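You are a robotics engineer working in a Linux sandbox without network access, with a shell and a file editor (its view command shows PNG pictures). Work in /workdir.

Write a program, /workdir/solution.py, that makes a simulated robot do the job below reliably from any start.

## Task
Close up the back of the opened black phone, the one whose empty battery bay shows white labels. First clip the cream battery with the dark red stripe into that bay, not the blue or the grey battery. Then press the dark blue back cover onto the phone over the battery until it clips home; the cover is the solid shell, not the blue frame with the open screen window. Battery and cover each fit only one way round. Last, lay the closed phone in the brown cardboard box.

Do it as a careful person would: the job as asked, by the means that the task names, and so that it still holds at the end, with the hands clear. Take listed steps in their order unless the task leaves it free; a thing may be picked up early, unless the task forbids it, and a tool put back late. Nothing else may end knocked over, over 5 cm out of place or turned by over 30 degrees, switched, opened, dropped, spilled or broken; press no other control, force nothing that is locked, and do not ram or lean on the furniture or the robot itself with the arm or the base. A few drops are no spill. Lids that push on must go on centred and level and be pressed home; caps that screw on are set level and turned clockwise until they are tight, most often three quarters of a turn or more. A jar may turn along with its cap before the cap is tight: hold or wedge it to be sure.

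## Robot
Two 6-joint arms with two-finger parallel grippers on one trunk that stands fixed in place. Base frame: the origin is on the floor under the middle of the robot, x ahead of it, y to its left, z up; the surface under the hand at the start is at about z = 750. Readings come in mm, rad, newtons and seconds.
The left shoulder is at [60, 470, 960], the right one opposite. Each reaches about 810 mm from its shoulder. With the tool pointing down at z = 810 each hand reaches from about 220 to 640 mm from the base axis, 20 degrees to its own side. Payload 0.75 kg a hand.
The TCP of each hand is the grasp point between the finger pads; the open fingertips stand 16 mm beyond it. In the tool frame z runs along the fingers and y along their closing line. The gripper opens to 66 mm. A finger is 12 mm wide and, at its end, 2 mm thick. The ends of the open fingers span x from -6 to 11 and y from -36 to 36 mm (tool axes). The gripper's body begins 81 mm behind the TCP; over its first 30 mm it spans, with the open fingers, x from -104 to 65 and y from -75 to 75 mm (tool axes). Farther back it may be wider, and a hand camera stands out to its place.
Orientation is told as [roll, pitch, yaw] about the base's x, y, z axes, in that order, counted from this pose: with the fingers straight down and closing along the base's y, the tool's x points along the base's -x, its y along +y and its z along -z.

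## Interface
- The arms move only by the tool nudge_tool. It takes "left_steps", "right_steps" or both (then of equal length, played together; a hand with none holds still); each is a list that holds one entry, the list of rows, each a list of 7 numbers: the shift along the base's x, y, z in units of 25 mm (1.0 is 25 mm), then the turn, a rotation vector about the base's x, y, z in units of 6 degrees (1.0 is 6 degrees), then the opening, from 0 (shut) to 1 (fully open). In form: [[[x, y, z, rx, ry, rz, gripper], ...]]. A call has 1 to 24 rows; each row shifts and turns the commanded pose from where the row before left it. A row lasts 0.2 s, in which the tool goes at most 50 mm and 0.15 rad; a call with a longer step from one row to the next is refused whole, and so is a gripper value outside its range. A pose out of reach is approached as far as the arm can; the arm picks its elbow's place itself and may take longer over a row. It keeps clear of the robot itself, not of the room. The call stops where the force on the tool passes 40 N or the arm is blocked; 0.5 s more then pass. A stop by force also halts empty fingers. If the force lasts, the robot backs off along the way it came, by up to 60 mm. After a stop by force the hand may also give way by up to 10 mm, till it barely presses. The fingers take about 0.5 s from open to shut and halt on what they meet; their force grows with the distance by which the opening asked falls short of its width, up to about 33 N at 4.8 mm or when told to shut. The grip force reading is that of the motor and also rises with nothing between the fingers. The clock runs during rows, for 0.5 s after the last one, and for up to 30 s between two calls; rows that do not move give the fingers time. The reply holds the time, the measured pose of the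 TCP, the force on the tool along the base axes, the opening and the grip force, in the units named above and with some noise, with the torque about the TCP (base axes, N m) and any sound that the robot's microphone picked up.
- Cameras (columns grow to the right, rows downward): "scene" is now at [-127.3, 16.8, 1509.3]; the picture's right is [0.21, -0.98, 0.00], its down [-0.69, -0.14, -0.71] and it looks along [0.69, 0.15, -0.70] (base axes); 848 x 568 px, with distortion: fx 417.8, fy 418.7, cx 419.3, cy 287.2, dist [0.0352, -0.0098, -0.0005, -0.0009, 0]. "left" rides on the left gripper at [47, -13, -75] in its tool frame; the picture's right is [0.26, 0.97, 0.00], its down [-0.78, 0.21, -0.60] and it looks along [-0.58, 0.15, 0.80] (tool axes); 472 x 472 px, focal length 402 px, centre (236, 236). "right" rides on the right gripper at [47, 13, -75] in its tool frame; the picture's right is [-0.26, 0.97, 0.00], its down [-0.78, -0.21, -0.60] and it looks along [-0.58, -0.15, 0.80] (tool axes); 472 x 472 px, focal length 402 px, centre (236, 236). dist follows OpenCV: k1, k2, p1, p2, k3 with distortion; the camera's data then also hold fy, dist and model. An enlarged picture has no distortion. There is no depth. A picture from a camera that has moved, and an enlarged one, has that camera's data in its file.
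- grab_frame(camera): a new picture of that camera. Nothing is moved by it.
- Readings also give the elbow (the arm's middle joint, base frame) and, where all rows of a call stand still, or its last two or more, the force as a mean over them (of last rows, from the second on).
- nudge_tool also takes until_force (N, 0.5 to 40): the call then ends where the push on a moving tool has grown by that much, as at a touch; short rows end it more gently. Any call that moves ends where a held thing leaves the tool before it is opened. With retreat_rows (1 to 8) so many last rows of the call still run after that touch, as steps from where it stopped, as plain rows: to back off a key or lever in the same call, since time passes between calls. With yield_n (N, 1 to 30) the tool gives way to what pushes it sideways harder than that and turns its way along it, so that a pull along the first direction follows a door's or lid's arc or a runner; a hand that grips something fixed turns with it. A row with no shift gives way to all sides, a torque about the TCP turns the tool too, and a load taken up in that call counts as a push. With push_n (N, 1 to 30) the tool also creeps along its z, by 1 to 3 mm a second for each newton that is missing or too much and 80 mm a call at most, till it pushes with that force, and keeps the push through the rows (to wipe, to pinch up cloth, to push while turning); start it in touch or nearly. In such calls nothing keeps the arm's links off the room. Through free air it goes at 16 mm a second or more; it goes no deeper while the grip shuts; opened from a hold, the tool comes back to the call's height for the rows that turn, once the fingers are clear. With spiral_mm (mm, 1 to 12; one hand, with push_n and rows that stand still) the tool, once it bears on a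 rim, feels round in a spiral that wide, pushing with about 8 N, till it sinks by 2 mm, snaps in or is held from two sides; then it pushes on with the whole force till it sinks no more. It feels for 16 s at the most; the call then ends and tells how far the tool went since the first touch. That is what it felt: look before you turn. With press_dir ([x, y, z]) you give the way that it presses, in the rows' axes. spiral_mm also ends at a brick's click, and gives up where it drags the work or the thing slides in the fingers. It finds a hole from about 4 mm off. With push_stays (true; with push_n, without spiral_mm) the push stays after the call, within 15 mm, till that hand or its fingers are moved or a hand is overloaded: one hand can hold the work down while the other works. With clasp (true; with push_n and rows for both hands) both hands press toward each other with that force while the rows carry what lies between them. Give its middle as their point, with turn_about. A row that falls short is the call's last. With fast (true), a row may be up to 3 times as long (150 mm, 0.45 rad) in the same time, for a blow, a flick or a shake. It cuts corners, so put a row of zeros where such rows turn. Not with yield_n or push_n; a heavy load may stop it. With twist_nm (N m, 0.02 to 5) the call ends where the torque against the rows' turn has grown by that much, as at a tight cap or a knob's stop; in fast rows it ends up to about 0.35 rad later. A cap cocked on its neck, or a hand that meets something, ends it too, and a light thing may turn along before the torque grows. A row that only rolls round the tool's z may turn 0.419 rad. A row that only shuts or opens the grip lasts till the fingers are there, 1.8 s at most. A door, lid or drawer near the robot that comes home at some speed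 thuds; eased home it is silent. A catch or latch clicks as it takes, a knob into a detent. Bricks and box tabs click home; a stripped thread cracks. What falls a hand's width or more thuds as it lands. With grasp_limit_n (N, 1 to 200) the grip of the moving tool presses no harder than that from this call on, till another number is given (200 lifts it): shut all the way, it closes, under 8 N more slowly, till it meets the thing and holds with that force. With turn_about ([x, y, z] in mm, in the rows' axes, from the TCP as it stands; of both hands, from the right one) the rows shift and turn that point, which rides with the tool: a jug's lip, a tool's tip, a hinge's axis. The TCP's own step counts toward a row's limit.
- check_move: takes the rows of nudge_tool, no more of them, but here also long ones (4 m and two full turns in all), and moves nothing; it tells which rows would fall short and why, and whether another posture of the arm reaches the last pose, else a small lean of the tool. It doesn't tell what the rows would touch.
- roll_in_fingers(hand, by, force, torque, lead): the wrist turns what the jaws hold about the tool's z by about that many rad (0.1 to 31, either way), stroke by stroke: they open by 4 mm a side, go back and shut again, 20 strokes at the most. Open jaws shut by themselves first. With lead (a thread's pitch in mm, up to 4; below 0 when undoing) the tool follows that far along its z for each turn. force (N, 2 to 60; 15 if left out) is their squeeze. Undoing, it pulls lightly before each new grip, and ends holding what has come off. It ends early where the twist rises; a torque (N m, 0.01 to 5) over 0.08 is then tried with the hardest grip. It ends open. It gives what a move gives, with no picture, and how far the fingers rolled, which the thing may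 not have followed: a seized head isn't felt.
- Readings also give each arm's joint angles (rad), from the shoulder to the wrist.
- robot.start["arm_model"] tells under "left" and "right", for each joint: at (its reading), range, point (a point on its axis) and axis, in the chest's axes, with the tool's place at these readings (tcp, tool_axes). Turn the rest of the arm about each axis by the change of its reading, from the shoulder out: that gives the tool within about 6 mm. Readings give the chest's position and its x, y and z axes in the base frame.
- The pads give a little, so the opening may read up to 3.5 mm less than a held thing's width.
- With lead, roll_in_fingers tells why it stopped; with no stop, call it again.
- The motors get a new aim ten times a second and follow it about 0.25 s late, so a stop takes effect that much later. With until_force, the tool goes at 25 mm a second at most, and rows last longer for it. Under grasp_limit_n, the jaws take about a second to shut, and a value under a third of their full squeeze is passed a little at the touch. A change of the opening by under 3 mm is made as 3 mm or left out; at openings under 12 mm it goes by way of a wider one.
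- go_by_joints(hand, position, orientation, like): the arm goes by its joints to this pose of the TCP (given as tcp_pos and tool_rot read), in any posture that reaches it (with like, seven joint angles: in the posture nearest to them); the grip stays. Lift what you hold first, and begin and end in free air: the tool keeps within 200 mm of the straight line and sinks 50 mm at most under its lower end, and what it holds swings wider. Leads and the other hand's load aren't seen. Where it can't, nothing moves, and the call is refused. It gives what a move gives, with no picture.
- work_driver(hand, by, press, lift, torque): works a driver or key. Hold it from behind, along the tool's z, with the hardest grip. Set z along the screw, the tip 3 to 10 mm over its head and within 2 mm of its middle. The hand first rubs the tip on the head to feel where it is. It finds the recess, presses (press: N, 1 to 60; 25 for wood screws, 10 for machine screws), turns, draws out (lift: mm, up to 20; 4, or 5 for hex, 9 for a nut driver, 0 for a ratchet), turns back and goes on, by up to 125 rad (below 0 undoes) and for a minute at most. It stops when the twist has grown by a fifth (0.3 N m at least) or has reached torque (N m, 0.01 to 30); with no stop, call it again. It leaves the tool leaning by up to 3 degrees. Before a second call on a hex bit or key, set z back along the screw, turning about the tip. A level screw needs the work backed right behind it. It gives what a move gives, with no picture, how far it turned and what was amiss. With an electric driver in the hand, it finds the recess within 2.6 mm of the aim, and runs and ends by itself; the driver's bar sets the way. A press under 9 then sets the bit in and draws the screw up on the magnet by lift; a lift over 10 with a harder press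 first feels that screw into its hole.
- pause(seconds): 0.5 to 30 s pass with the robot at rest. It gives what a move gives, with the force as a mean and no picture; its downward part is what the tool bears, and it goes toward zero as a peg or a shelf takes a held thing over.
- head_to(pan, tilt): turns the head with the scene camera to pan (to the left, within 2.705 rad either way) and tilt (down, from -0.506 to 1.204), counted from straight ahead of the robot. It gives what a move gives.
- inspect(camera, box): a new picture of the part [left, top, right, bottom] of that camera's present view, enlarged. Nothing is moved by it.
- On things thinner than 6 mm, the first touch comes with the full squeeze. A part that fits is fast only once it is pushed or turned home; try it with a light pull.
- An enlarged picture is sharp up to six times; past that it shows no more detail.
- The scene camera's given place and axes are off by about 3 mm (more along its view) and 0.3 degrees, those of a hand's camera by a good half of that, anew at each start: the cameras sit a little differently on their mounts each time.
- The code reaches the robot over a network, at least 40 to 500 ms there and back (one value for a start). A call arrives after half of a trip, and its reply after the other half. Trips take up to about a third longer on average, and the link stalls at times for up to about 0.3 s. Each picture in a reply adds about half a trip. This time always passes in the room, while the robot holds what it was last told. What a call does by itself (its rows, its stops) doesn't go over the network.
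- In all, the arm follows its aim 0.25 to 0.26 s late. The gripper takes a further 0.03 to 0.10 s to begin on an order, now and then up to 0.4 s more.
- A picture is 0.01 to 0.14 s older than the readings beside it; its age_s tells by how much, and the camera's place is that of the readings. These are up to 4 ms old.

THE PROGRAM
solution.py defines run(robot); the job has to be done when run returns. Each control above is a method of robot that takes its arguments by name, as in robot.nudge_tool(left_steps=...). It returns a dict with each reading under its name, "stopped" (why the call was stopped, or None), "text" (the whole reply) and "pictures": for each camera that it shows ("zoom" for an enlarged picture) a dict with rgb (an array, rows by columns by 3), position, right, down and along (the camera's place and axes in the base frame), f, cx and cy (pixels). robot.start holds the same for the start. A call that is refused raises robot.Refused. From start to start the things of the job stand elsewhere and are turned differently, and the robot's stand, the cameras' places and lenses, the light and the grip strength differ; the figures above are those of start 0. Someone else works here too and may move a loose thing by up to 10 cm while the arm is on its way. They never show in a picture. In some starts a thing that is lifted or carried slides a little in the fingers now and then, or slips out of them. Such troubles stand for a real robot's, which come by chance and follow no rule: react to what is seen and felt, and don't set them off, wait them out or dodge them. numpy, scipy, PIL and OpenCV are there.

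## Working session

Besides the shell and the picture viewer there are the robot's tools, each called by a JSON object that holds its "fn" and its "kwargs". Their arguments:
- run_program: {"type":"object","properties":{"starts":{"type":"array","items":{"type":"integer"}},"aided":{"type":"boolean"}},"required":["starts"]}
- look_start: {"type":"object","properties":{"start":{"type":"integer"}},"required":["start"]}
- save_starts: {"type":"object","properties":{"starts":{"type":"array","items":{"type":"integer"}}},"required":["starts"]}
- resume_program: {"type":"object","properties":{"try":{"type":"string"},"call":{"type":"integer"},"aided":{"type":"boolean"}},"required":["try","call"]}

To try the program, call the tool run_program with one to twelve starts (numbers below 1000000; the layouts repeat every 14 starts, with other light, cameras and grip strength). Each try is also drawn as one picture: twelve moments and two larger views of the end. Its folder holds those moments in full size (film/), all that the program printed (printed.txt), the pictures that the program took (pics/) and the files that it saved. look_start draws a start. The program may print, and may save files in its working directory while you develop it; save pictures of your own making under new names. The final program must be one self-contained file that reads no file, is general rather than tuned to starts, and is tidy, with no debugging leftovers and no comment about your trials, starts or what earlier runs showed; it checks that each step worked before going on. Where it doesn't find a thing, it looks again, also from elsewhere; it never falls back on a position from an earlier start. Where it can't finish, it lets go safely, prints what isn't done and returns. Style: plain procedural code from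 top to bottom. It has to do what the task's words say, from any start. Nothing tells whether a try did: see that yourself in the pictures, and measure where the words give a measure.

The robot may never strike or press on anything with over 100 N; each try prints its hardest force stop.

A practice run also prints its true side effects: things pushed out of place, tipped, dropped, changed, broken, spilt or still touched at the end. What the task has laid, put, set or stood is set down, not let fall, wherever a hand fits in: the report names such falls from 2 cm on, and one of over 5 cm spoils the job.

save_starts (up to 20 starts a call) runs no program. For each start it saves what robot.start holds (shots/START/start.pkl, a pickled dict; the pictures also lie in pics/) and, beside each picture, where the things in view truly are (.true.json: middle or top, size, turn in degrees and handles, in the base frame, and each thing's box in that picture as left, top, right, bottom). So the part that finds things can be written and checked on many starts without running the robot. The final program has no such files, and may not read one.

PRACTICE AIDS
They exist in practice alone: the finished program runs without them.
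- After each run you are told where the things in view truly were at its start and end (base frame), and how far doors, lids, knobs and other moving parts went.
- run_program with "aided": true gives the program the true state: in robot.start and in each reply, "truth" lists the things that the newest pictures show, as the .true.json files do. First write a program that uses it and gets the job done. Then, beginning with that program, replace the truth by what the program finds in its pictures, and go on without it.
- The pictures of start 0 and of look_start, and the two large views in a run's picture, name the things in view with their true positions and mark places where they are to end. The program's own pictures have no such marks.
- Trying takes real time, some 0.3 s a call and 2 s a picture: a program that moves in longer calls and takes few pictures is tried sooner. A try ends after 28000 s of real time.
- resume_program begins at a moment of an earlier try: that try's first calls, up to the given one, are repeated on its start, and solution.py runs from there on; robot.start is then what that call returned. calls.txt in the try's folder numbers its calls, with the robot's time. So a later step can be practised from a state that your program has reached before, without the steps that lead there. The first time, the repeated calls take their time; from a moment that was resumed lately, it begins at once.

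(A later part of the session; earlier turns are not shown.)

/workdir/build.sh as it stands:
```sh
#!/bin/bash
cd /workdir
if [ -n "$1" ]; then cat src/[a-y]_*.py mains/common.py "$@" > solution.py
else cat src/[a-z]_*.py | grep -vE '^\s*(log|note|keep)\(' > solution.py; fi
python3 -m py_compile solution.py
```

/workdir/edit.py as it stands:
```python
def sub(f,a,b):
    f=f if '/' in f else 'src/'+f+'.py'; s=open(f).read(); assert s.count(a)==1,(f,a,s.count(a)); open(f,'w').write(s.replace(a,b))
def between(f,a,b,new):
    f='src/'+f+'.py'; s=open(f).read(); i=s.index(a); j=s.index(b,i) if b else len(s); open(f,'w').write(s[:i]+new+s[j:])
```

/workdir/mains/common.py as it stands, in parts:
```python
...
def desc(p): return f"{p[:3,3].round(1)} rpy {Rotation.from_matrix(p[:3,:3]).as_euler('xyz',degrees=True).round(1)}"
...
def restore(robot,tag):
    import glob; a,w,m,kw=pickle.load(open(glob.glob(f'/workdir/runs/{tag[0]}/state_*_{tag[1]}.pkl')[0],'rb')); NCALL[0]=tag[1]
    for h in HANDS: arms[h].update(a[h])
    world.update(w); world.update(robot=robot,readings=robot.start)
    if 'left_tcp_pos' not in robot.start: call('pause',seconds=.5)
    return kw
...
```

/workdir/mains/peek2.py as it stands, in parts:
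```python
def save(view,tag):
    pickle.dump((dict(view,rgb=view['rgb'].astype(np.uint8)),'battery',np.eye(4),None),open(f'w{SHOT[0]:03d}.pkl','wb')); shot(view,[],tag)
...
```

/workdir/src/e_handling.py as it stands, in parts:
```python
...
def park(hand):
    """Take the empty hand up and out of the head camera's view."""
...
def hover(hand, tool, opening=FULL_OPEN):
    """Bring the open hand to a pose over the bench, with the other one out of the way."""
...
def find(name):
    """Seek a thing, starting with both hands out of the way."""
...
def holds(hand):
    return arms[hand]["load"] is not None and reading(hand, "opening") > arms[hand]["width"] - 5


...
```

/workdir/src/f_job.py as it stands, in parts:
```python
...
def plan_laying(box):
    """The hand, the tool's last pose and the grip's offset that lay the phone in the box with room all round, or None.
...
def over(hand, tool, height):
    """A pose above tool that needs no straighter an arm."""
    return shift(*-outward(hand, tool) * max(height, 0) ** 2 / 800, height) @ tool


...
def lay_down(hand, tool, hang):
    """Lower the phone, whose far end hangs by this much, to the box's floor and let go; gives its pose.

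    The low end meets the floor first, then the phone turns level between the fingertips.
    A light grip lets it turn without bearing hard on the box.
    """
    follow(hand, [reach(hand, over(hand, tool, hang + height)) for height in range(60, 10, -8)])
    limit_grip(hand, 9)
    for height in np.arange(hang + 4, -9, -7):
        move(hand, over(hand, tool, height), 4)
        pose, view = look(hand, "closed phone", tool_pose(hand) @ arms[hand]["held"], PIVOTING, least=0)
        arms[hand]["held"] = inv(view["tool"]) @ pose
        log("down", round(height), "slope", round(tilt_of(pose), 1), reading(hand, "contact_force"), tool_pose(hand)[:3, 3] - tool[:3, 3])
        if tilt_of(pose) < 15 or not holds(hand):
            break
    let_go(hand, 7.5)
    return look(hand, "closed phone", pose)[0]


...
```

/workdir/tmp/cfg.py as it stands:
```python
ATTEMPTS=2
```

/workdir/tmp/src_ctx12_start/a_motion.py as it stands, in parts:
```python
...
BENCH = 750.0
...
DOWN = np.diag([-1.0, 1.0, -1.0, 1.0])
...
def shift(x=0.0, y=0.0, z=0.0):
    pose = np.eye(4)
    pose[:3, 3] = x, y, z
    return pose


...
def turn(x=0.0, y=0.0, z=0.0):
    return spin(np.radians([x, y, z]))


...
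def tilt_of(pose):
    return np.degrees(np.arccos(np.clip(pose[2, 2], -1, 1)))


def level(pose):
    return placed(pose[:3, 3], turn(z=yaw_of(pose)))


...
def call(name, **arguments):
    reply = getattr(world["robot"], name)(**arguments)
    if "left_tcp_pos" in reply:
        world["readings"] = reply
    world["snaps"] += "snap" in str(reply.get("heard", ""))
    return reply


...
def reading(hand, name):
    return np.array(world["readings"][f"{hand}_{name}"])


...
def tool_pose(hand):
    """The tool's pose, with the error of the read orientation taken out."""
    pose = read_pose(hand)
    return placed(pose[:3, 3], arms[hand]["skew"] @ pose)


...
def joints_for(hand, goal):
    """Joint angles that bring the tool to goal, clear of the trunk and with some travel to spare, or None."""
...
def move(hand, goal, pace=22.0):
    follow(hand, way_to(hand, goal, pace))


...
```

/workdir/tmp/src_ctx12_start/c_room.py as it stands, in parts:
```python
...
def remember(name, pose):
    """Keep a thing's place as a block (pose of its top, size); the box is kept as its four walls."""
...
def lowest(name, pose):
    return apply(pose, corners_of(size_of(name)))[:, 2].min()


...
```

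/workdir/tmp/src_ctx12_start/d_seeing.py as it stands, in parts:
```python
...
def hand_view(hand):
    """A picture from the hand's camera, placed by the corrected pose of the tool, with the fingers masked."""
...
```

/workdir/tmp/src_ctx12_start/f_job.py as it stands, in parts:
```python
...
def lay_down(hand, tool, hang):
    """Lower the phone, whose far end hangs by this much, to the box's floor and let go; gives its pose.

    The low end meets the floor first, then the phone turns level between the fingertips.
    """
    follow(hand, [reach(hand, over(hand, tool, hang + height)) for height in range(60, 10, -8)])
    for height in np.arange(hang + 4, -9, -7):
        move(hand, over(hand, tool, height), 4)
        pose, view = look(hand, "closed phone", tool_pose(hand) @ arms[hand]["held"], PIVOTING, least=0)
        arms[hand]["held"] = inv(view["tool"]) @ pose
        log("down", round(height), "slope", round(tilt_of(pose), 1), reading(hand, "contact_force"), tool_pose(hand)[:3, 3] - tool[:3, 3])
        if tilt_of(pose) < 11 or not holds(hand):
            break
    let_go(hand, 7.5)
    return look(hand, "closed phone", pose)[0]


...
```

{"fn": "resume_program", "kwargs": {"try": "070_start109", "call": 154, "aided": true}}

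```text
start 109: the program ran to its end; ended at 371 s after 66 calls; force stops 0; side effects: none; picture: runs/074_start109/film.png
truly, at the start (base frame, mm): opened keypad phone middle [358.0, -21.0, 756.0], turned 92.0 degrees; box for repaired phones top [593.0, -57.0, 758.0], turned -21.0 degrees; cream phone battery middle [400.0, -150.0, 788.0], turned 90.0 degrees; small transformer middle [404.0, -151.0, 767.0], turned 90.0 degrees; phone back cover middle [400.0, 100.0, 781.0], turned 90.0 degrees; solder wire spool middle [416.0, 100.0, 763.0], turned 90.0 degrees; hot air heat knob middle [469.0, -302.0, 808.0], turned to -0.0 degrees (shut -120.0, open 120.0); hot air switch middle [474.0, -345.0, 807.0], turned to 12.0 degrees (shut 12.0, open -12.0); hot air station middle [545.0, -316.0, 817.0], turned -90.0 degrees; hot air station flex middle [513.0, 67.0, 758.0]; hot air station plug middle [510.0, 300.0, 783.0], turned 90.0 degrees; grey phone battery middle [545.0, 150.0, 753.0], turned 172.0 degrees; hot air handpiece middle [584.0, -238.0, 795.0], turned -180.0 degrees; box for repaired phones middle [594.0, -57.0, 785.0], turned -21.0 degrees; hot air cradle middle [593.0, -238.0, 780.0], turned 90.0 degrees; blue phone battery middle [605.0, 125.0, 753.0], turned -160.0 degrees
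truly, at the end (base frame, mm): opened keypad phone middle [575.0, -55.0, 773.0], turned -21.0 degrees; box for repaired phones top [592.0, -57.0, 767.0], turned -22.0 degrees; green flux lid middle [330.0, 430.0, 771.0], turned 90.0 degrees; flux jar middle [330.0, 430.0, 762.0], turned 90.0 degrees; hot air heat knob middle [469.0, -302.0, 808.0], turned to -0.0 degrees (shut -120.0, open 120.0); hot air switch middle [474.0, -345.0, 807.0], turned to 12.0 degrees (shut 12.0, open -12.0); small transformer middle [405.0, -150.0, 767.0], turned 90.0 degrees; hot air station plug middle [510.0, 300.0, 783.0], turned 90.0 degrees; parts tray middle [330.0, 550.0, 759.0], turned 90.0 degrees; charging hub plug middle [510.0, 397.0, 783.0], turned 90.0 degrees; hot air station middle [545.0, -316.0, 817.0], turned -90.0 degrees; solder wire spool middle [416.0, 100.0, 763.0], turned 90.0 degrees; hot air handpiece middle [584.0, -238.0, 795.0], turned -180.0 degrees; grey phone battery middle [545.0, 150.0, 753.0], turned 172.0 degrees; hot air cradle middle [593.0, -238.0, 780.0], turned 90.0 degrees; hot air station flex middle [513.0, 66.0, 760.0]
truly, parts that move: hot air heat knob turns from -120 (shut) to 120 (open) degrees: -0 at the start, -0 to -0 on the way, -0 at the end; hot air switch turns from 12 (shut) to -12 (open) degrees: 12 at the start, 12 to 12 on the way, 12 at the end
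```

```bash
cd /workdir && cat runs/074_start109/out.txt | cut -c1-250 | tail -n +12
```

```text
  [8] #175 box [595.7 -57.6 818.1] rpy [  0.   -2.9 158.5] body:0.98 
     T 176 open [565.0, -59.0, 874.0] -20.0 33 [837.0, 911.0]     T 176 box  [594.0, -57.0, 785.0] -21.0 3 [750.0, 821.0]  F [-22.9, -13.9, -2.0] 50.9 32.7
     T 177 open [573.0, -53.0, 845.0] -20.0 33 [808.0, 882.0]     T 177 box  [594.0, -57.0, 785.0] -21.0 3 [750.0, 821.0]  F [2.5, 0.7, 3.8] 50.9 33.6
     T 178 open [574.0, -51.0, 820.0] -20.0 33 [783.0, 857.0]     T 178 box  [594.0, -57.0, 785.0] -21.0 3 [750.0, 821.0]  F [4.8, 2.7, 4.9] 50.9 33.4
     T 179 open [574.0, -50.0, 819.0] -20.0 34 [782.0, 857.0]     T 179 box  [594.0, -57.0, 785.0] -21.0 3 [750.0, 821.0]  F [4.7, 3.7, 5.1] 51.4 11.7
     T 180 open [573.0, -53.0, 807.0] -20.0 33 [771.0, 843.0]     T 180 box  [594.0, -57.0, 785.0] -21.0 3 [750.0, 821.0]  F [-8.2, -4.1, 1.2] 51.4 11.6
  [9] #181 closed phone [573.5 -57.1 809.9] rpy [   0.2   33.6 -110.8] body:0.99 windows:1.00 
   down 37 slope 33.6 [-8.2 -4.1  1.2] [-3.8 -0.6 35.3]
     T 182 open [576.0, -54.0, 801.0] -20.0 33 [765.0, 838.0]     T 182 box  [594.0, -57.0, 785.0] -21.0 3 [750.0, 821.0]  F [3.1, 1.6, 4.1] 51.4 11.5
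  [10] #183 closed phone [577.1 -56.6 806.6] rpy [   0.    33.4 -111. ] body:0.73 windows:0.68 
   down 30 slope 33.4 [3.1 1.6 4.1] [-1.  -2.  29.7]
   BYSTANDER box for repaired phones # 184 [594. -57. 785. -21.] -> [591. -57. 784. -21.]
     T 184 open [576.0, -54.0, 793.0] -20.0 32 [757.0, 829.0]     T 184 box  [591.0, -57.0, 784.0] -21.0 2 [750.0, 818.0]  F [-14.7, -9.9, 4.7] 51.4 11.6
  [11] #185 closed phone [577.6 -57.2 798.7] rpy [  -0.1   33.5 -111.1] body:0.63 windows:0.57 
   down 23 slope 33.5 [-14.7  -9.9   4.7] [-1.  -2.4 21.1]
     T 186 open [578.0, -51.0, 792.0] -20.0 31 [756.0, 827.0]     T 186 box  [592.0, -57.0, 784.0] -21.0 2 [750.0, 818.0]  F [6.3, 1.6, 5.6] 51.4 11.0
  [12] #187 closed phone [580.4 -52.9 800.8] rpy [   0.5   32.  -110.8] body:0.79 windows:0.26 
   down 16 slope 32.0 [6.3 1.6 5.6] [ 0.8  0.8 19.9]
     T 188 open [575.0, -51.0, 781.0] -20.0 20 [756.0, 807.0]     T 188 box  [592.0, -57.0, 783.0] -21.0 2 [750.0, 817.0]  F [-1.9, -0.3, 6.1] 51.4 9.6
  [13] #189 closed phone [578.4 -52.6 791.5] rpy [  -0.    21.1 -110.7] body:0.81 windows:0.29 
   down 9 slope 21.1 [-1.9 -0.3  6.1] [-1.8  1.3  9.3]
     T 190 open [574.0, -54.0, 772.0] -20.0 10 [756.0, 788.0]     T 190 box  [592.0, -57.0, 784.0] -21.0 2 [750.0, 817.0]  F [-0.4, 0.9, 5.3] 51.4 9.8
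  [14] #191 closed phone [579.1 -53.7 782.7] rpy [  -0.5   10.1 -111.1] body:0.76 windows:0.00 
   down 2 slope 10.1 [-0.4  0.9  5.3] [-2.1 -1.3 -0.6]
   BYSTANDER box for repaired phones # 192 [591. -57. 784. -21.] -> [591. -59. 790. -22.]
   BYSTANDER box for repaired phones # 193 [591. -59. 790. -22.] -> [590. -61. 794. -22.]
     T 192 open [575.0, -55.0, 773.0] -21.0 9 [758.0, 787.0]     T 192 box  [590.0, -61.0, 794.0] -22.0 9 [750.0, 838.0]  F [3.4, 2.2, 4.7] 58.4 0.0
     T 193 open [575.0, -55.0, 773.0] -21.0 9 [758.0, 787.0]     T 193 box  [590.0, -61.0, 794.0] -22.0 9 [750.0, 838.0]  F [-2.6, -1.1, -7.8] 58.4 0.1
  [15] #194 closed phone [578.5 -56.5 776.2] rpy [   1.6    9.8 -111.7] body:0.97 windows:1.00 
     T 195 open [575.0, -55.0, 773.0] -21.0 9 [758.0, 787.0]     T 195 box  [590.0, -61.0, 794.0] -22.0 9 [750.0, 838.0]  F [-1.2, 0.2, -8.0] 58.4 0.0
     T 196 open [575.0, -55.0, 773.0] -21.0 9 [758.0, 787.0]     T 196 box  [590.0, -61.0, 794.0] -22.0 9 [750.0, 838.0]  F [-7.3, -5.1, -6.1] 58.4 0.1
     T 197 open [575.0, -55.0, 773.0] -21.0 9 [758.0, 787.0]     T 197 box  [590.0, -61.0, 794.0] -22.0 9 [750.0, 838.0]  F [12.2, 7.4, 0.3] 58.4 0.0
   lies [ 14.7   5.3 -39.5] rpy [ 4.5  9.8 90.3]
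Trouble while trying to lay the phone in the box: the phone does not lie flat in the box
   TRUTH phone[575, -55, 773] yaw -111 tilt 9 cover[575, -55, 776] yaw -112 tilt 9
KEPT trouble call 198
     T 199 open [575.0, -55.0, 773.0] -21.0 9 [758.0, 787.0]     T 199 box  [590.0, -61.0, 794.0] -22.0 9 [750.0, 838.0]  F [12.4, 6.2, -1.1] 58.4 0.1
     T 200 open [575.0, -55.0, 773.0] -21.0 9 [758.0, 787.0]  F [11.7, 7.2, 0.9] 58.4 0.0
  [16] #201 box [593.1 -64.5 822.4] rpy [  8.2  -0.1 -22.7] body:0.99 
  [17] #203 closed phone [573.3 -55.5 783.8] rpy [  -1.5    9.  -112.3] body:1.00 windows:0.93 
KEPT step3 call 203
Done.
```

```bash
cd /workdir && python3 - <<'E'
from PIL import Image, ImageDraw
ns=[182,188,190,192,196,200]
out=Image.new('RGB',(1590,1000))
for i,n in enumerate(ns):
    im=Image.open(f'runs/074_start109/z{n}.png').convert('RGB'); w,h=im.size
    c=im.crop((int(w*0.15),int(h*0.15),int(w*0.8),h)).resize((530,500),Image.LANCZOS); ImageDraw.Draw(c).text((3,3),str(n),fill='yellow')
    out.paste(c,(530*(i%3),500*(i//3)))
out.save('tmp/m.png'); print(w,h)
E
```

```text
848 572
```

View /workdir/tmp/m.png

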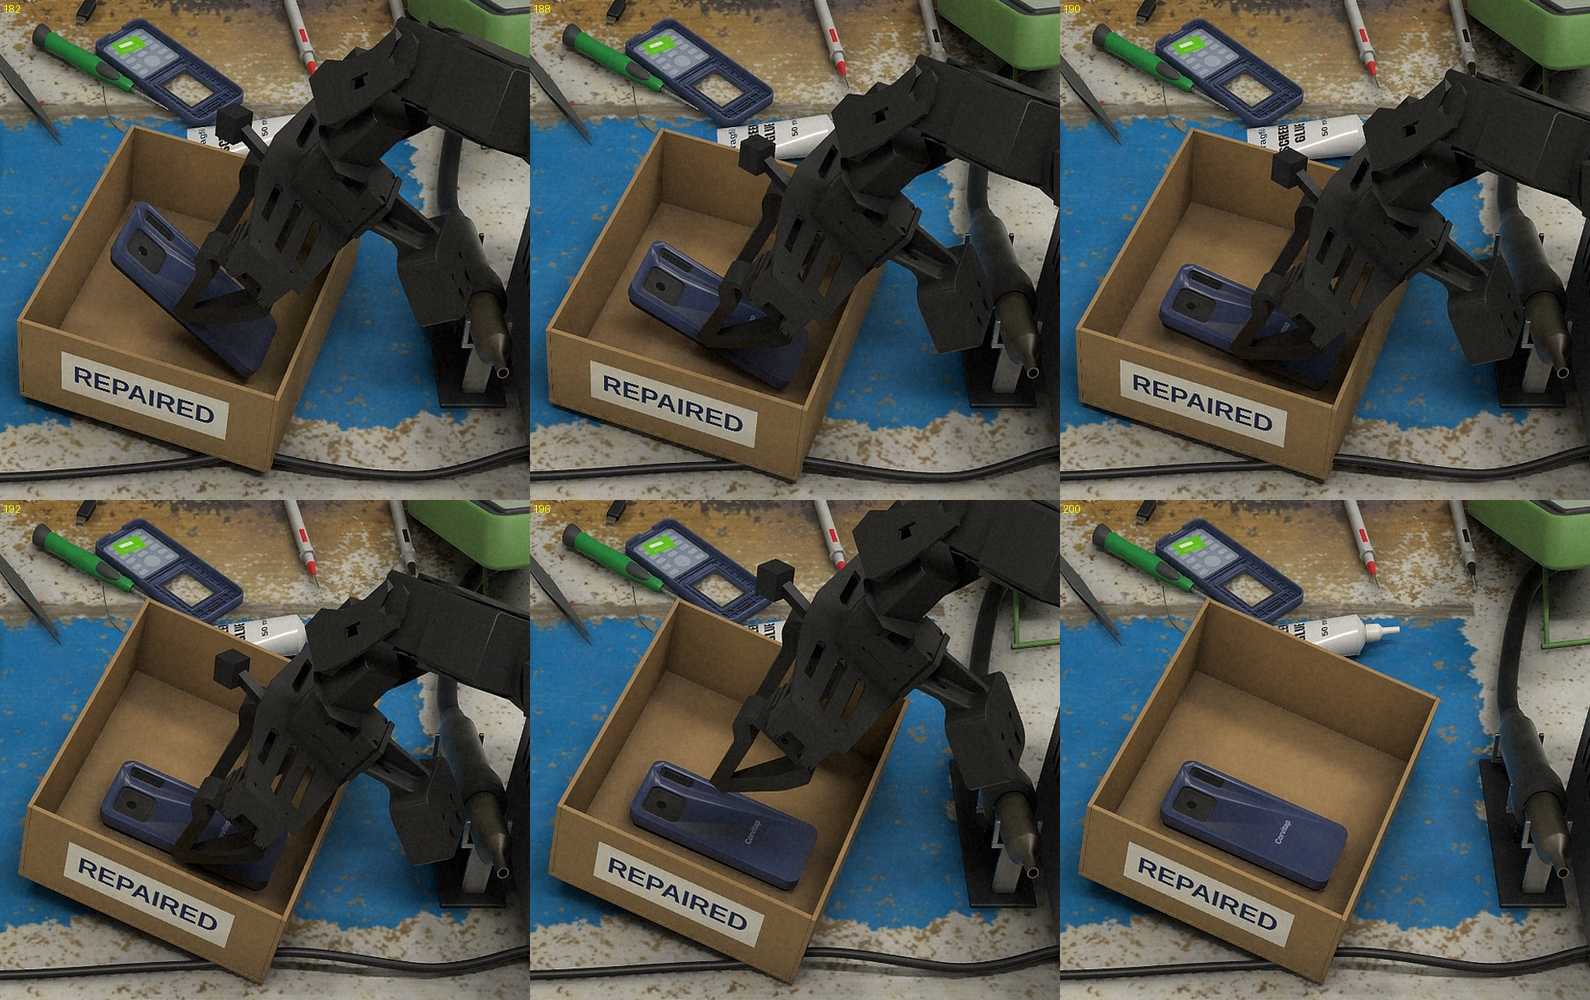

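```bash
cd /workdir && for d in runs/*; do s=${d##*start}; l=$((s%14)); if [ -f $d/out.txt ] && { [ $l = 11 ] || [ $l = 4 ] || [ $l = 13 ]; } && grep -q "laying" $d/out.txt; then echo "$d L$l $(grep laying $d/out.txt | tail -1 | cut -c10-75) | $(grep 'BYSTANDER box' $d/out.txt | sed 's/.*->//' | tr -d '\n' | cut -c1-120) | $(grep ' down ' $d/out.txt | tail -1 | cut -c1-24)"; fi; done
```

```text
runs/029_start11 L11  right [ 16.    3.6 -39.1] rpy [ 0.  34.  89.9] 0 [0.546, 1.124, 0 |  |    down -5 slope 2.4 [4.
runs/029_start4 L4  right [ 25.8  -0.  -46.3] rpy [ 0.  16.  -1.6] 15 [0.67, 1.083, 0 |  |    down -5 slope 10.2 [-
runs/032_start13 L13  left [ 15.9   2.7 -46.6] rpy [-0.  25.  91.6] 0 [0.867, 1.094, 0. |  |    down -5 slope 4.4 [-6
runs/035_start13 L13  left [-16.   -2.4 -46.5] rpy [  0.   22.  -88.9] 0 [0.86, 1.09, 0 |  |    down -1 slope 3.4 [0.
runs/038_start25 L11  right [-16.   -3.6 -39.1] rpy [  0.  34. -90.] 0 [0.544, 1.104, 0 |  |    down -5 slope 1.2 [1.
runs/038_start27 L13  left [ 16.    3.1 -46.8] rpy [ 0.  28.  90.2] 0 [0.903, 1.092, 0. |  |    down -3 slope 4.6 [-2
runs/048_start53 L11  right [-16.   -3.9 -39.3] rpy [  0.   37.  -90.2] 0 [0.529, 1.07, |  [591. -58. 783. -21.] |    down -8 slope 1.6 [-1
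runs/048_start55 L13  left [-16.   -3.1 -46.8] rpy [  0.   28.  -89.6] 0 [0.899, 1.052, |  [503.  12. 783. -88.] [506.  10. 783. -87.] |    down 4 slope 6.5 [ 4.
runs/049_start41 L13  left [-15.9  -3.1 -46.8] rpy [  0.  28. -89.] 0 [0.895, 1.07, 0.8 |  [502.  11. 783. -87.] [505.   9. 783. -86.] |    down 4 slope 3.3 [ 4.
runs/049_start60 L4  right [ 11.    7.5 -46.8] rpy [-0.  28.  -9.5] 0 [0.653, 0.991, 0 |  |    down -2 slope 7.4 [-1
runs/052_start60 L4  right [-11.   -7.5 -46.8] rpy [  0.   28.  170.5] 0 [0.653, 0.99, |  [519. -28. 783.  76.] [522. -28. 783.  75.] |    down -4 slope 7.8 [-1
runs/054_start67 L11  right [ 16.    3.6 -39.1] rpy [ 0.  34.  89.9] 0 [0.55, 1.087, 0. |  [591. -56. 783. -21.] [594. -58. 782. -22.] |    down -3 slope 1.2 [7.
runs/056_start69 L13  left [ 16.    3.1 -46.8] rpy [-0.  28.  90.6] 0 [0.911, 1.056, 0. |  [503.  12. 783. -87.] [506.  10. 783. -86.] |    down 4 slope 0.2 [ 4.
runs/057_start74 L4  right [ 10.7   7.5 -46.6] rpy [  0.  25. -10.] 0 [0.663, 0.989, 1 |  | 
runs/057_start81 L11  right [ 16.    3.6 -39.1] rpy [ 0.  34.  90.3] 0 [0.561, 1.098, 0 |  [592. -57. 782. -22.] |    down -4 slope 1.5 [11
runs/057_start83 L13  left [-15.9  -3.1 -46.8] rpy [  0.  28. -89.] 0 [0.904, 1.066, 0. |  [502.  12. 783. -87.] |    down 11 slope 3.3 [-7
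runs/057_start88 L4  right [ 10.4   7.6 -46.5] rpy [-0.  22.  -9.5] 0 [0.678, 1.0, 0.9 |  [519. -31. 787.  75.] [519. -32. 791.  75.] |    down 6 slope 4.7 [-9.
runs/058_start74 L4  right [ 10.7   7.5 -46.6] rpy [ 0.  25.  -9.9] 0 [0.662, 0.989, 1 |  [520. -28. 788.  76.] [520. -27. 785.  76.] [520. -30. 791.  76.] |    down 1 slope 2.9 [-0.
runs/059_start83 L13  left [-15.9  -3.1 -46.8] rpy [ -0.   28.  -88.9] 0 [0.903, 1.055, |  |    down 11 slope 6.7 [-4
runs/064_start109 L11  right [ 16.    3.9 -39.3] rpy [ 0.  37.  90.1] 0 [0.539, 1.077, 0 |  [589. -55. 784. -21.] [592. -57. 783. -21.] |    down -2 slope 2.1 [-1
runs/067_start109 L11  right [  4.1  -6.3 -32.8] rpy [ 6.1 43.  25.4] 0 [0.778, 1.087, 0 |  [623. -57. 787. -19.] [608. -52. 790. -17.] [612. -52. 788. -17.] [612. -51. 784. -17.] |    down -4 slope 16.6 [1
runs/068_start109 L11  right [-12.   -0.8 -39.7] rpy [   0.7   42.2 -169.1] 0 [0.819, 1. |  [612. -50. 784. -15.] [617. -43. 785. -12.] [590. -25. 783.  -3.] [593. -25. 783.  -4.] [590. -26. 782.  -4.] |    down -5 slope 2.5 [2.
runs/069_start109 L11  right [-20.1  -8.3 -39.8] rpy [   0.4   43.2 -175.8] 15 [0.849, 1 |  [609. -53. 785. -17.] [615. -48. 786. -15.] [585. -40. 784. -11.] [587. -29. 785.  -6.] [591. -28. 785.  -5.] [587. -28 |    down -7 slope 19.3 [-
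runs/070_start109 L11  right [ 15.9   3.6 -39.1] rpy [ 3.4 34.  92. ] 0 [0.552, 1.083, 0 |  [589. -60. 794. -23.] |    down -5 slope 6.4 [-2
runs/070_start25 L11  right [ 15.9   3.6 -39.1] rpy [ 4.  34.2 92.3] 0 [0.556, 1.057, 0 |  [591. -58. 789. -21.] [592. -56. 783. -21.] [593. -59. 789. -22.] [593. -57. 783. -22.] |    down -4 slope 9.7 [6.
runs/072_start109 L11  right [-15.9  -3.6 -39.1] rpy [  3.4  33.9 -88.1] 0 [0.552, 1.084 |  | 
runs/073_start109 L11  right [ 15.9   3.6 -39.1] rpy [ 3.4 33.9 91.9] 0 [0.552, 1.084, 0 |  [591. -55. 783. -21.] [592. -57. 786. -22.] |    down -4 slope 4.6 [-4
runs/074_start109 L11  right [ 15.9   3.6 -39.1] rpy [ 3.4 33.9 91.9] 0 [0.552, 1.084, 0 |  [591. -57. 784. -21.] [591. -59. 790. -22.] [590. -61. 794. -22.] |    down 2 slope 10.1 [-0
```

```bash
cd /workdir && tail -3 runs/074_start109/calls.txt; ls runs/074_start109/state*; cat > mains/box3.py <<'E'
def tr(tag):
    z=call('inspect',camera='scene',box=[370,120,550,250])
    cv2.imwrite(f'z{tag}.png',z['pictures']['zoom']['rgb'][...,::-1])
    for t in z.get('truth') or []:
        if 'centre' in t and t['name'].startswith(('box','opened')): print('     T',tag,t['name'][:4],t['centre'],t.get('yaw'),t.get('tilt'),t.get('foot_top_z'),end='')
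    print()
def test(robot):
    restore(robot,('074_start109',203))
    box=find('box'); phone=find('closed phone'); tr('a')
    box=shift(z=BENCH-lowest('box',box))@box; remember('box',box)
    hand='right'
    # peek at the near-right corner from above and behind
    for k,(yaw,lean) in enumerate(((180+30,20),(180+10,30))):
        tool=shift(540,-110,880)@turn(z=yaw)@turn(y=lean)@DOWN
        if joints_for(hand,tool) is None: print('no',k); continue
        hover(hand,tool); v=hand_view(hand); cv2.imwrite(f'peek{k}.png',v['rgb'][...,::-1])
    flat=shift(z=BENCH+60-box[2,3])@level(box)
    hand,tool,offset=plan_laying(flat)
    print(hand,desc(tool))
    hover(hand,over(hand,tool,100),20)
    for h in (70,50,35,25,18,11,4,-3):
        move(hand,over(hand,tool,h),5); print(h,reading(hand,'contact_force'),tool_pose(hand)[:3,3]); tr(h)
    move(hand,over(hand,tool,90),12); tr('b'); park(hand); tr('c')
E
./build.sh mains/box3.py tmp/cfg.py
```

```text
218 363.3 s inspect
219 364.1 s inspect
220 370.6 s inspect
runs/074_start109/state_step3_203.pkl
runs/074_start109/state_trouble_198.pkl
```

{"fn": "resume_program", "kwargs": {"try": "074_start109", "call": 220, "aided": true}}

```text
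start 109: the program ran to its end; ended at 434 s after 32 calls; force stops 0; side effects: none; picture: runs/075_start109/film.png
truly, at the start (base frame, mm): opened keypad phone middle [358.0, -21.0, 756.0], turned 92.0 degrees; box for repaired phones top [593.0, -57.0, 758.0], turned -21.0 degrees; cream phone battery middle [400.0, -150.0, 788.0], turned 90.0 degrees; small transformer middle [404.0, -151.0, 767.0], turned 90.0 degrees; phone back cover middle [400.0, 100.0, 781.0], turned 90.0 degrees; solder wire spool middle [416.0, 100.0, 763.0], turned 90.0 degrees; hot air heat knob middle [469.0, -302.0, 808.0], turned to -0.0 degrees (shut -120.0, open 120.0); hot air switch middle [474.0, -345.0, 807.0], turned to 12.0 degrees (shut 12.0, open -12.0); hot air station middle [545.0, -316.0, 817.0], turned -90.0 degrees; hot air station flex middle [513.0, 67.0, 758.0]; hot air station plug middle [510.0, 300.0, 783.0], turned 90.0 degrees; grey phone battery middle [545.0, 150.0, 753.0], turned 172.0 degrees; hot air handpiece middle [584.0, -238.0, 795.0], turned -180.0 degrees; box for repaired phones middle [594.0, -57.0, 785.0], turned -21.0 degrees; hot air cradle middle [593.0, -238.0, 780.0], turned 90.0 degrees; blue phone battery middle [605.0, 125.0, 753.0], turned -160.0 degrees
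truly, at the end (base frame, mm): opened keypad phone middle [569.0, -58.0, 759.0], turned -21.0 degrees; box for repaired phones top [591.0, -57.0, 752.0], turned -21.0 degrees; green flux lid middle [330.0, 430.0, 771.0], turned 90.0 degrees; flux jar middle [330.0, 430.0, 762.0], turned 90.0 degrees; hot air heat knob middle [469.0, -302.0, 808.0], turned to -0.0 degrees (shut -120.0, open 120.0); hot air switch middle [474.0, -345.0, 807.0], turned to 12.0 degrees (shut 12.0, open -12.0); small transformer middle [405.0, -150.0, 767.0], turned 90.0 degrees; hot air station plug middle [510.0, 300.0, 783.0], turned 90.0 degrees; parts tray middle [330.0, 550.0, 759.0], turned 90.0 degrees; charging hub plug middle [510.0, 397.0, 783.0], turned 90.0 degrees; hot air station middle [545.0, -316.0, 817.0], turned -90.0 degrees; solder wire spool middle [416.0, 100.0, 763.0], turned 90.0 degrees; hot air handpiece middle [584.0, -238.0, 795.0], turned -180.0 degrees; grey phone battery middle [545.0, 150.0, 753.0], turned 172.0 degrees; hot air cradle middle [593.0, -238.0, 780.0], turned 90.0 degrees; hot air station flex middle [512.0, 62.0, 761.0]
truly, parts that move: hot air heat knob turns from -120 (shut) to 120 (open) degrees: -0 at the start, -0 to -0 on the way, -0 at the end; hot air switch turns from 12 (shut) to -12 (open) degrees: 12 at the start, 12 to 12 on the way, 12 at the end
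[ WARN:0@208.766] global loadsave.cpp:1063 imwrite_ Unsupported depth image for selected encoder is fallbacked to CV_8U.
```

```bash
cd /workdir && cat runs/075_start109/out.txt | cut -c1-220; ls runs/075_start109/*.png
```

```text
  [0] #204 box [593.1 -64.5 822.4] rpy [  8.2  -0.1 -22.7] body:0.98 
  [1] #206 closed phone [573.1 -55.4 783.8] rpy [  -0.9    9.1 -112.2] body:1.00 windows:0.99 
     T a open [575.0, -55.0, 773.0] -21.0 9 [758.0, 787.0]
no 0
right [566.5 -66.2 769.3] rpy [180.  -34.   68.3]
70 [-19.5 -12.1   2.8] [563.3 -69.1 840.6]
     T 70 open [575.0, -55.0, 773.0] -21.0 9 [758.0, 787.0]     T 70 box  [590.0, -61.0, 794.0] -22.0 9 [750.0, 838.0]
50 [-14.2  -9.5   4. ] [563.1 -68.4 818.1]
     T 50 open [575.0, -55.0, 773.0] -21.0 9 [758.0, 787.0]     T 50 box  [590.0, -61.0, 794.0] -22.0 9 [750.0, 838.0]
35 [-19.9 -13.1   5.4] [563.8 -68.3 804.1]
     T 35 open [575.0, -55.0, 773.0] -21.0 9 [758.0, 787.0]     T 35 box  [590.0, -61.0, 794.0] -22.0 9 [750.0, 838.0]
25 [-19.9 -14.2   5.1] [566.1 -66.9 794.2]
     T 25 open [575.0, -55.0, 773.0] -21.0 9 [758.0, 787.0]     T 25 box  [590.0, -61.0, 794.0] -22.0 9 [750.0, 838.0]
18 [2.7 1.3 4.3] [567.7 -64.4 790.3]
     T 18 open [575.0, -55.0, 771.0] -21.0 8 [758.0, 784.0]     T 18 box  [591.0, -60.0, 792.0] -22.0 8 [750.0, 835.0]
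   BYSTANDER box for repaired phones # 225 [590. -61. 794. -22.] -> [592. -58. 786. -21.]
11 [5.8 1.7 5.6] [568.4 -66.3 784.3]
     T 11 open [575.0, -55.0, 765.0] -21.0 3 [756.0, 773.0]     T 11 box  [591.0, -58.0, 786.0] -21.0 3 [750.0, 822.0]
   BYSTANDER box for repaired phones # 227 [592. -58. 786. -21.] -> [592. -56. 782. -21.]
4 [-21.3 -14.   10.4] [568.8 -66.  780.2]
     T 4 open [575.0, -55.0, 761.0] -21.0 3 [755.0, 768.0]     T 4 box  [592.0, -56.0, 783.0] -21.0 1 [750.0, 815.0]
-3 [-20.  -14.3  17. ] [570.8 -64.1 777.1]
     T -3 open [577.0, -53.0, 758.0] -20.0 1 [753.0, 764.0]     T -3 box  [593.0, -56.0, 780.0] -21.0 0 [750.0, 810.0]
     T b open [569.0, -58.0, 759.0] -21.0 1 [753.0, 764.0]     T b box  [591.0, -57.0, 780.0] -21.0 0 [750.0, 810.0]
     T c open [569.0, -58.0, 759.0] -21.0 1 [753.0, 764.0]
runs/075_start109/film.png
runs/075_start109/peek1.png
runs/075_start109/z-3.png
runs/075_start109/z11.png
runs/075_start109/z18.png
runs/075_start109/z25.png
runs/075_start109/z35.png
runs/075_start109/z4.png
runs/075_start109/z50.png
runs/075_start109/z70.png
runs/075_start109/za.png
runs/075_start109/zb.png
runs/075_start109/zc.png
```

```bash
cd /workdir && python3 - <<'E'
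from PIL import Image, ImageDraw
out=Image.new('RGB',(1590,500))
out.paste(Image.open('runs/075_start109/peek1.png').convert('RGB').resize((500,500)),(0,0))
for i,n in enumerate(['a','c']):
    im=Image.open(f'runs/075_start109/z{n}.png').convert('RGB'); w,h=im.size
    c=im.crop((int(w*0.15),int(h*0.15),int(w*0.8),h)).resize((530,500),Image.LANCZOS); ImageDraw.Draw(c).text((3,3),str(n),fill='yellow')
    out.paste(c,(530*(i+1),0))
out.save('tmp/m.png')
E
```

```text
(no output)
```

View /workdir/tmp/m.png

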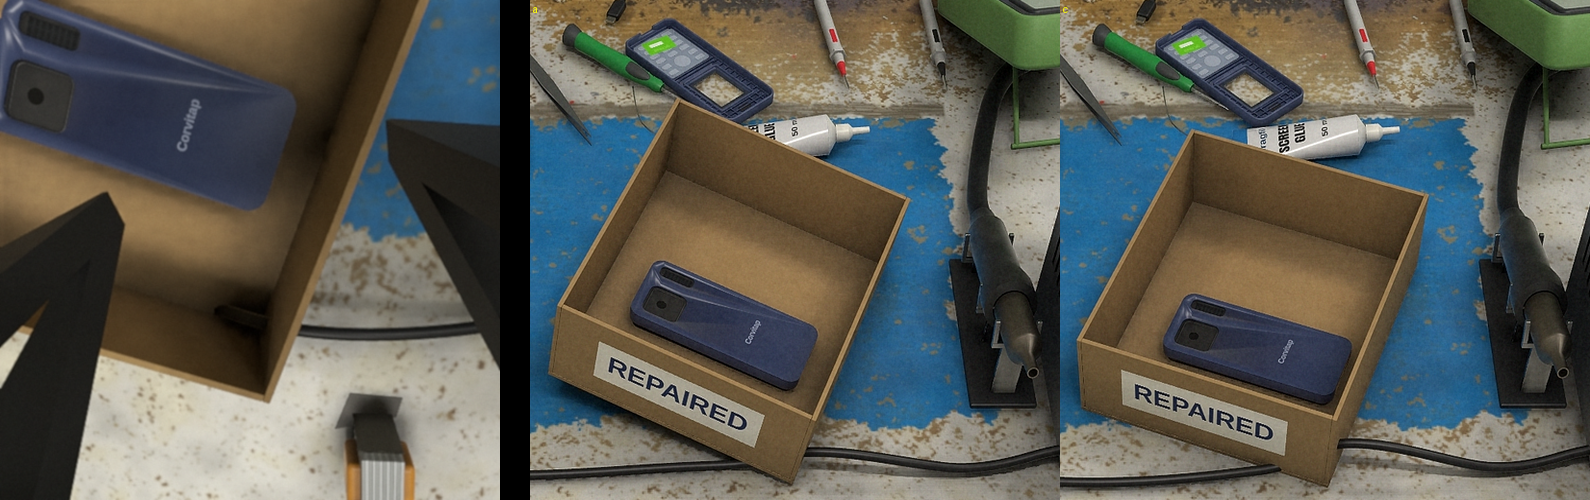

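```bash
cd /workdir && cp tmp/src_ctx12_start/* src/ && cat > /tmp/e.py <<'E'
from edit import *
sub('f_job','''    for height in np.arange(hang + 4, -9, -7):
''','''    most = reading(hand, "contact_force")[2] + 9
    for height in np.arange(hang + 4, -18, -7):
''')
sub('f_job','''tilt_of(pose) < 11 or not holds(hand)''','''tilt_of(pose) < 4 or reading(hand, "contact_force")[2] > most or not holds(hand)''')
E
PYTHONPATH=. python3 /tmp/e.py; sed -n '/^def lay_down/,/^def box_stayed/p' src/f_job.py; cat runs/071_start117/printed.txt; wc -l runs/071_start117/calls.txt; for d in runs/0[5-7]*; do [ -f $d/out.txt ] && grep -q " down " $d/out.txt && echo "$d $(grep ' down ' $d/out.txt | sed -E 's/.*slope ([0-9.]+) \[[^]]* ([-0-9.]+) *\] .*/\1:\2/' | tr '\n' ' ' | cut -c1-150)"; done | tail -50
```

```text
def lay_down(hand, tool, hang):
    """Lower the phone, whose far end hangs by this much, to the box's floor and let go; gives its pose.

    The low end meets the floor first, then the phone turns level between the fingertips.
    """
    follow(hand, [reach(hand, over(hand, tool, hang + height)) for height in range(60, 10, -8)])
    most = reading(hand, "contact_force")[2] + 9
    for height in np.arange(hang + 4, -18, -7):
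        move(hand, over(hand, tool, height), 4)
        pose, view = look(hand, "closed phone", tool_pose(hand) @ arms[hand]["held"], PIVOTING, least=0)
        arms[hand]["held"] = inv(view["tool"]) @ pose
        log("down", round(height), "slope", round(tilt_of(pose), 1), reading(hand, "contact_force"), tool_pose(hand)[:3, 3] - tool[:3, 3])
        if tilt_of(pose) < 4 or reading(hand, "contact_force")[2] > most or not holds(hand):
            break
    let_go(hand, 7.5)
    return look(hand, "closed phone", pose)[0]


def box_stayed(hand, sighting):
Trouble while trying to clip the battery into the phone: the right arm was stopped: stopped in row 9 (right hand): the held thing left the tool; the commanded pose is now the measured one
Trouble while trying to clip the battery into the phone: the battery and the phone still lie awkwardly
Trouble while trying to press the back cover home: the left arm was stopped: stopped in row 5 (left hand): the held thing left the tool; the commanded pose is now the measured one
Trouble while trying to press the back cover home: the cover is nowhere to be seen
Trouble while trying to lay the phone in the box: the right arm was stopped: stopped in row 10 (right hand): the held thing left the tool; the commanded pose is now the measured one
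Done.
621 runs/071_start117/calls.txt
runs/050_start29 30.6:3.4 31.7:5.6 30.2:7. 10.2:8.3 8.8:6.1 2.8:9.7 
runs/052_start60 27.1:4.9 26.8:2.5 24.9:4.9 21.6:5.7 13.0:8.8 7.8:15.9 
runs/053_start59 36.5:2.3 36.8:4.1 35.8:6.5 22.4:7.2 16.3:7. 1.5:9.9 
runs/054_start61 22.6:2.9 22.8:6.5 18.9:7.3 5.4:6.9 
runs/054_start62 30.1:3.8 30.1:6.1 28.0:8.4 8.7:6.6 3.6:8. 
runs/054_start63 30.8:2.6 30.1:4.1 26.5:6.9 11.9:7.5 29.7:3.5 27.8:7.4 18.6:6.9 28.1:3.4 29.0:3.4 28.1:5.1 29.2:3.6 28.1:5.2 23.8:7.5 15.9:5.3 30.6:2.7 31.0:5.8 24.3:7
runs/054_start64 29.9:3.6 30.7:3.5 29.7:7.9 17.7:8.5 6.0:6.9 
runs/054_start65 30.9:3.6 31.5:3.7 28.9:6.2 18.7:7.2 10.8:7.5 1.1:12.3 
runs/054_start66 27.9:4.5 27.7:5.1 24.2:7.8 13.9:6.4 8.1:8.3 0.9:15.1 
runs/054_start67 35.5:3.3 35.3:4.3 36.6:5.4 33.2:7.8 15.9:8.1 8.4:8.6 1.2:7.5 
runs/054_start68 27.7:4.9 26.1:6. 13.5:6.5 7.6:8.1 1.8:9.2 
runs/055_start63 28.5:4.8 31.4:7. 27.9:8.3 5.5:8.2 
runs/056_start69 27.8:2.4 28.1:6. 15.4:7.2 8.5:8.2 0.2:8.2 
runs/056_start70 28.3:1.6 28.1:5.3 24.6:7.1 15.8:9. 3.3:6.9 
runs/056_start71 31.5:3.7 32.9:5.2 29.3:7.5 10.0:7.4 2.8:8. 
runs/056_start72 28.2:4.5 27.0:6.6 18.6:6.8 9.6:7.2 5.2:9.1 
runs/056_start73 31.0:3.5 30.3:7. 23.1:7.5 8.0:7.7 2.7:5.1 
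runs/056_start75 22.5:4.6 21.7:5. 11.7:6.7 6.8:7.4 
runs/056_start76 29.7:4.1 30.5:4.8 29.8:5.9 12.5:5. 9.2:7.1 2.1:9.8 
runs/056_start77 30.4:2.9 31.8:5.6 23.0:7.1 8.6:7.5 2.4:7.6 
runs/056_start78 33.9:5.1 33.9:5.9 30.2:7.1 9.6:8.6 3.5:7.1 
runs/057_start70 28.3:2. 28.4:4.8 26.9:7.5 15.1:7.4 5.7:9.1 
runs/057_start79 28.6:2.3 28.2:3.9 25.1:7.2 13.7:6.8 0.6:7.4 
runs/057_start80 27.2:3.7 26.7:5.4 21.7:7.5 11.5:7.4 1.0:8.5 
runs/057_start81 34.2:4. 34.7:4.3 34.3:5. 31.1:6.8 23.8:9.2 10.5:8.8 1.5:7.6 
runs/057_start82 30.0:2.8 31.3:4.8 26.5:7.2 13.0:9.2 7.5:8.7 0.1:11.8 
runs/057_start83 26.9:3.6 24.7:5.4 19.6:7. 3.3:7.3 
runs/057_start84 28.8:3.9 28.9:5. 27.2:7.1 18.9:7.8 8.2:7.9 6.7:12.2 
runs/057_start85 30.4:3.5 31.2:4.7 23.9:6.7 17.7:7.8 5.6:8.4 
runs/057_start86 30.7:3.4 30.6:7.1 23.2:7.8 6.3:7.3 
runs/057_start87 34.0:2.1 33.8:6.3 28.4:6.5 9.5:6.8 5.7:7.9 
runs/057_start88 23.3:3.7 23.8:6.7 16.4:6.4 4.7:7.8 
runs/058_start74 22.1:1.9 24.0:5.7 19.0:8.2 11.1:7.9 2.9:9.9 
runs/059_start83 25.7:6.2 25.4:7.3 16.2:6.9 6.7:6.3 
runs/060_start85 31.1:3.6 31.0:6.2 27.0:8.9 5.1:8. 
runs/061_start86 30.8:4.1 30.5:6.3 27.5:7.8 14.5:8.3 0.9:8.3 
runs/062_start82 30.9:4.1 29.7:6.4 17.7:8.5 9.9:8.4 1.8:8.5 
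runs/064_start109 37.0:4.3 37.2:4. 38.0:6. 36.0:7.8 25.3:8.8 11.2:8. 2.1:8.4 
runs/067_start109 43.5:4.6 43.3:4.2 41.7:4.3 43.0:3.8 43.0:4.9 39.8:9.1 30.1:8.5 16.6:8.1 
runs/068_start109 40.4:3.8 39.4:3.7 39.4:4.2 38.8:6.8 36.8:7.4 21.5:7.1 9.4:7.8 2.5:8.2 
runs/069_start109 40.4:2.9 39.3:4.4 39.1:4.3 39.4:4.9 38.1:7.4 24.9:11.3 19.3:11.4 
runs/070_start107 29.8:2.4 31.6:3.3 30.8:4.8 25.1:7.8 13.3:8.2 3.3:9.1 
runs/070_start109 33.4:3.7 34.5:4.5 35.6:4.2 31.2:5.8 31.4:7.8 9.4:8.3 6.4:8.1 
runs/070_start25 35.0:2.8 35.6:3.8 34.9:2.3 34.7:5.3 31.5:7.8 13.5:7.2 9.7:8.5 
runs/073_start109 34.8:4.5 33.9:3.5 35.3:3.8 31.4:5. 28.3:7.4 11.8:6.9 4.6:8. 
runs/074_start109 33.6:1.2 33.4:4.1 33.5:4.7 32.0:5.6 21.1:6.1 10.1:5.3 
```

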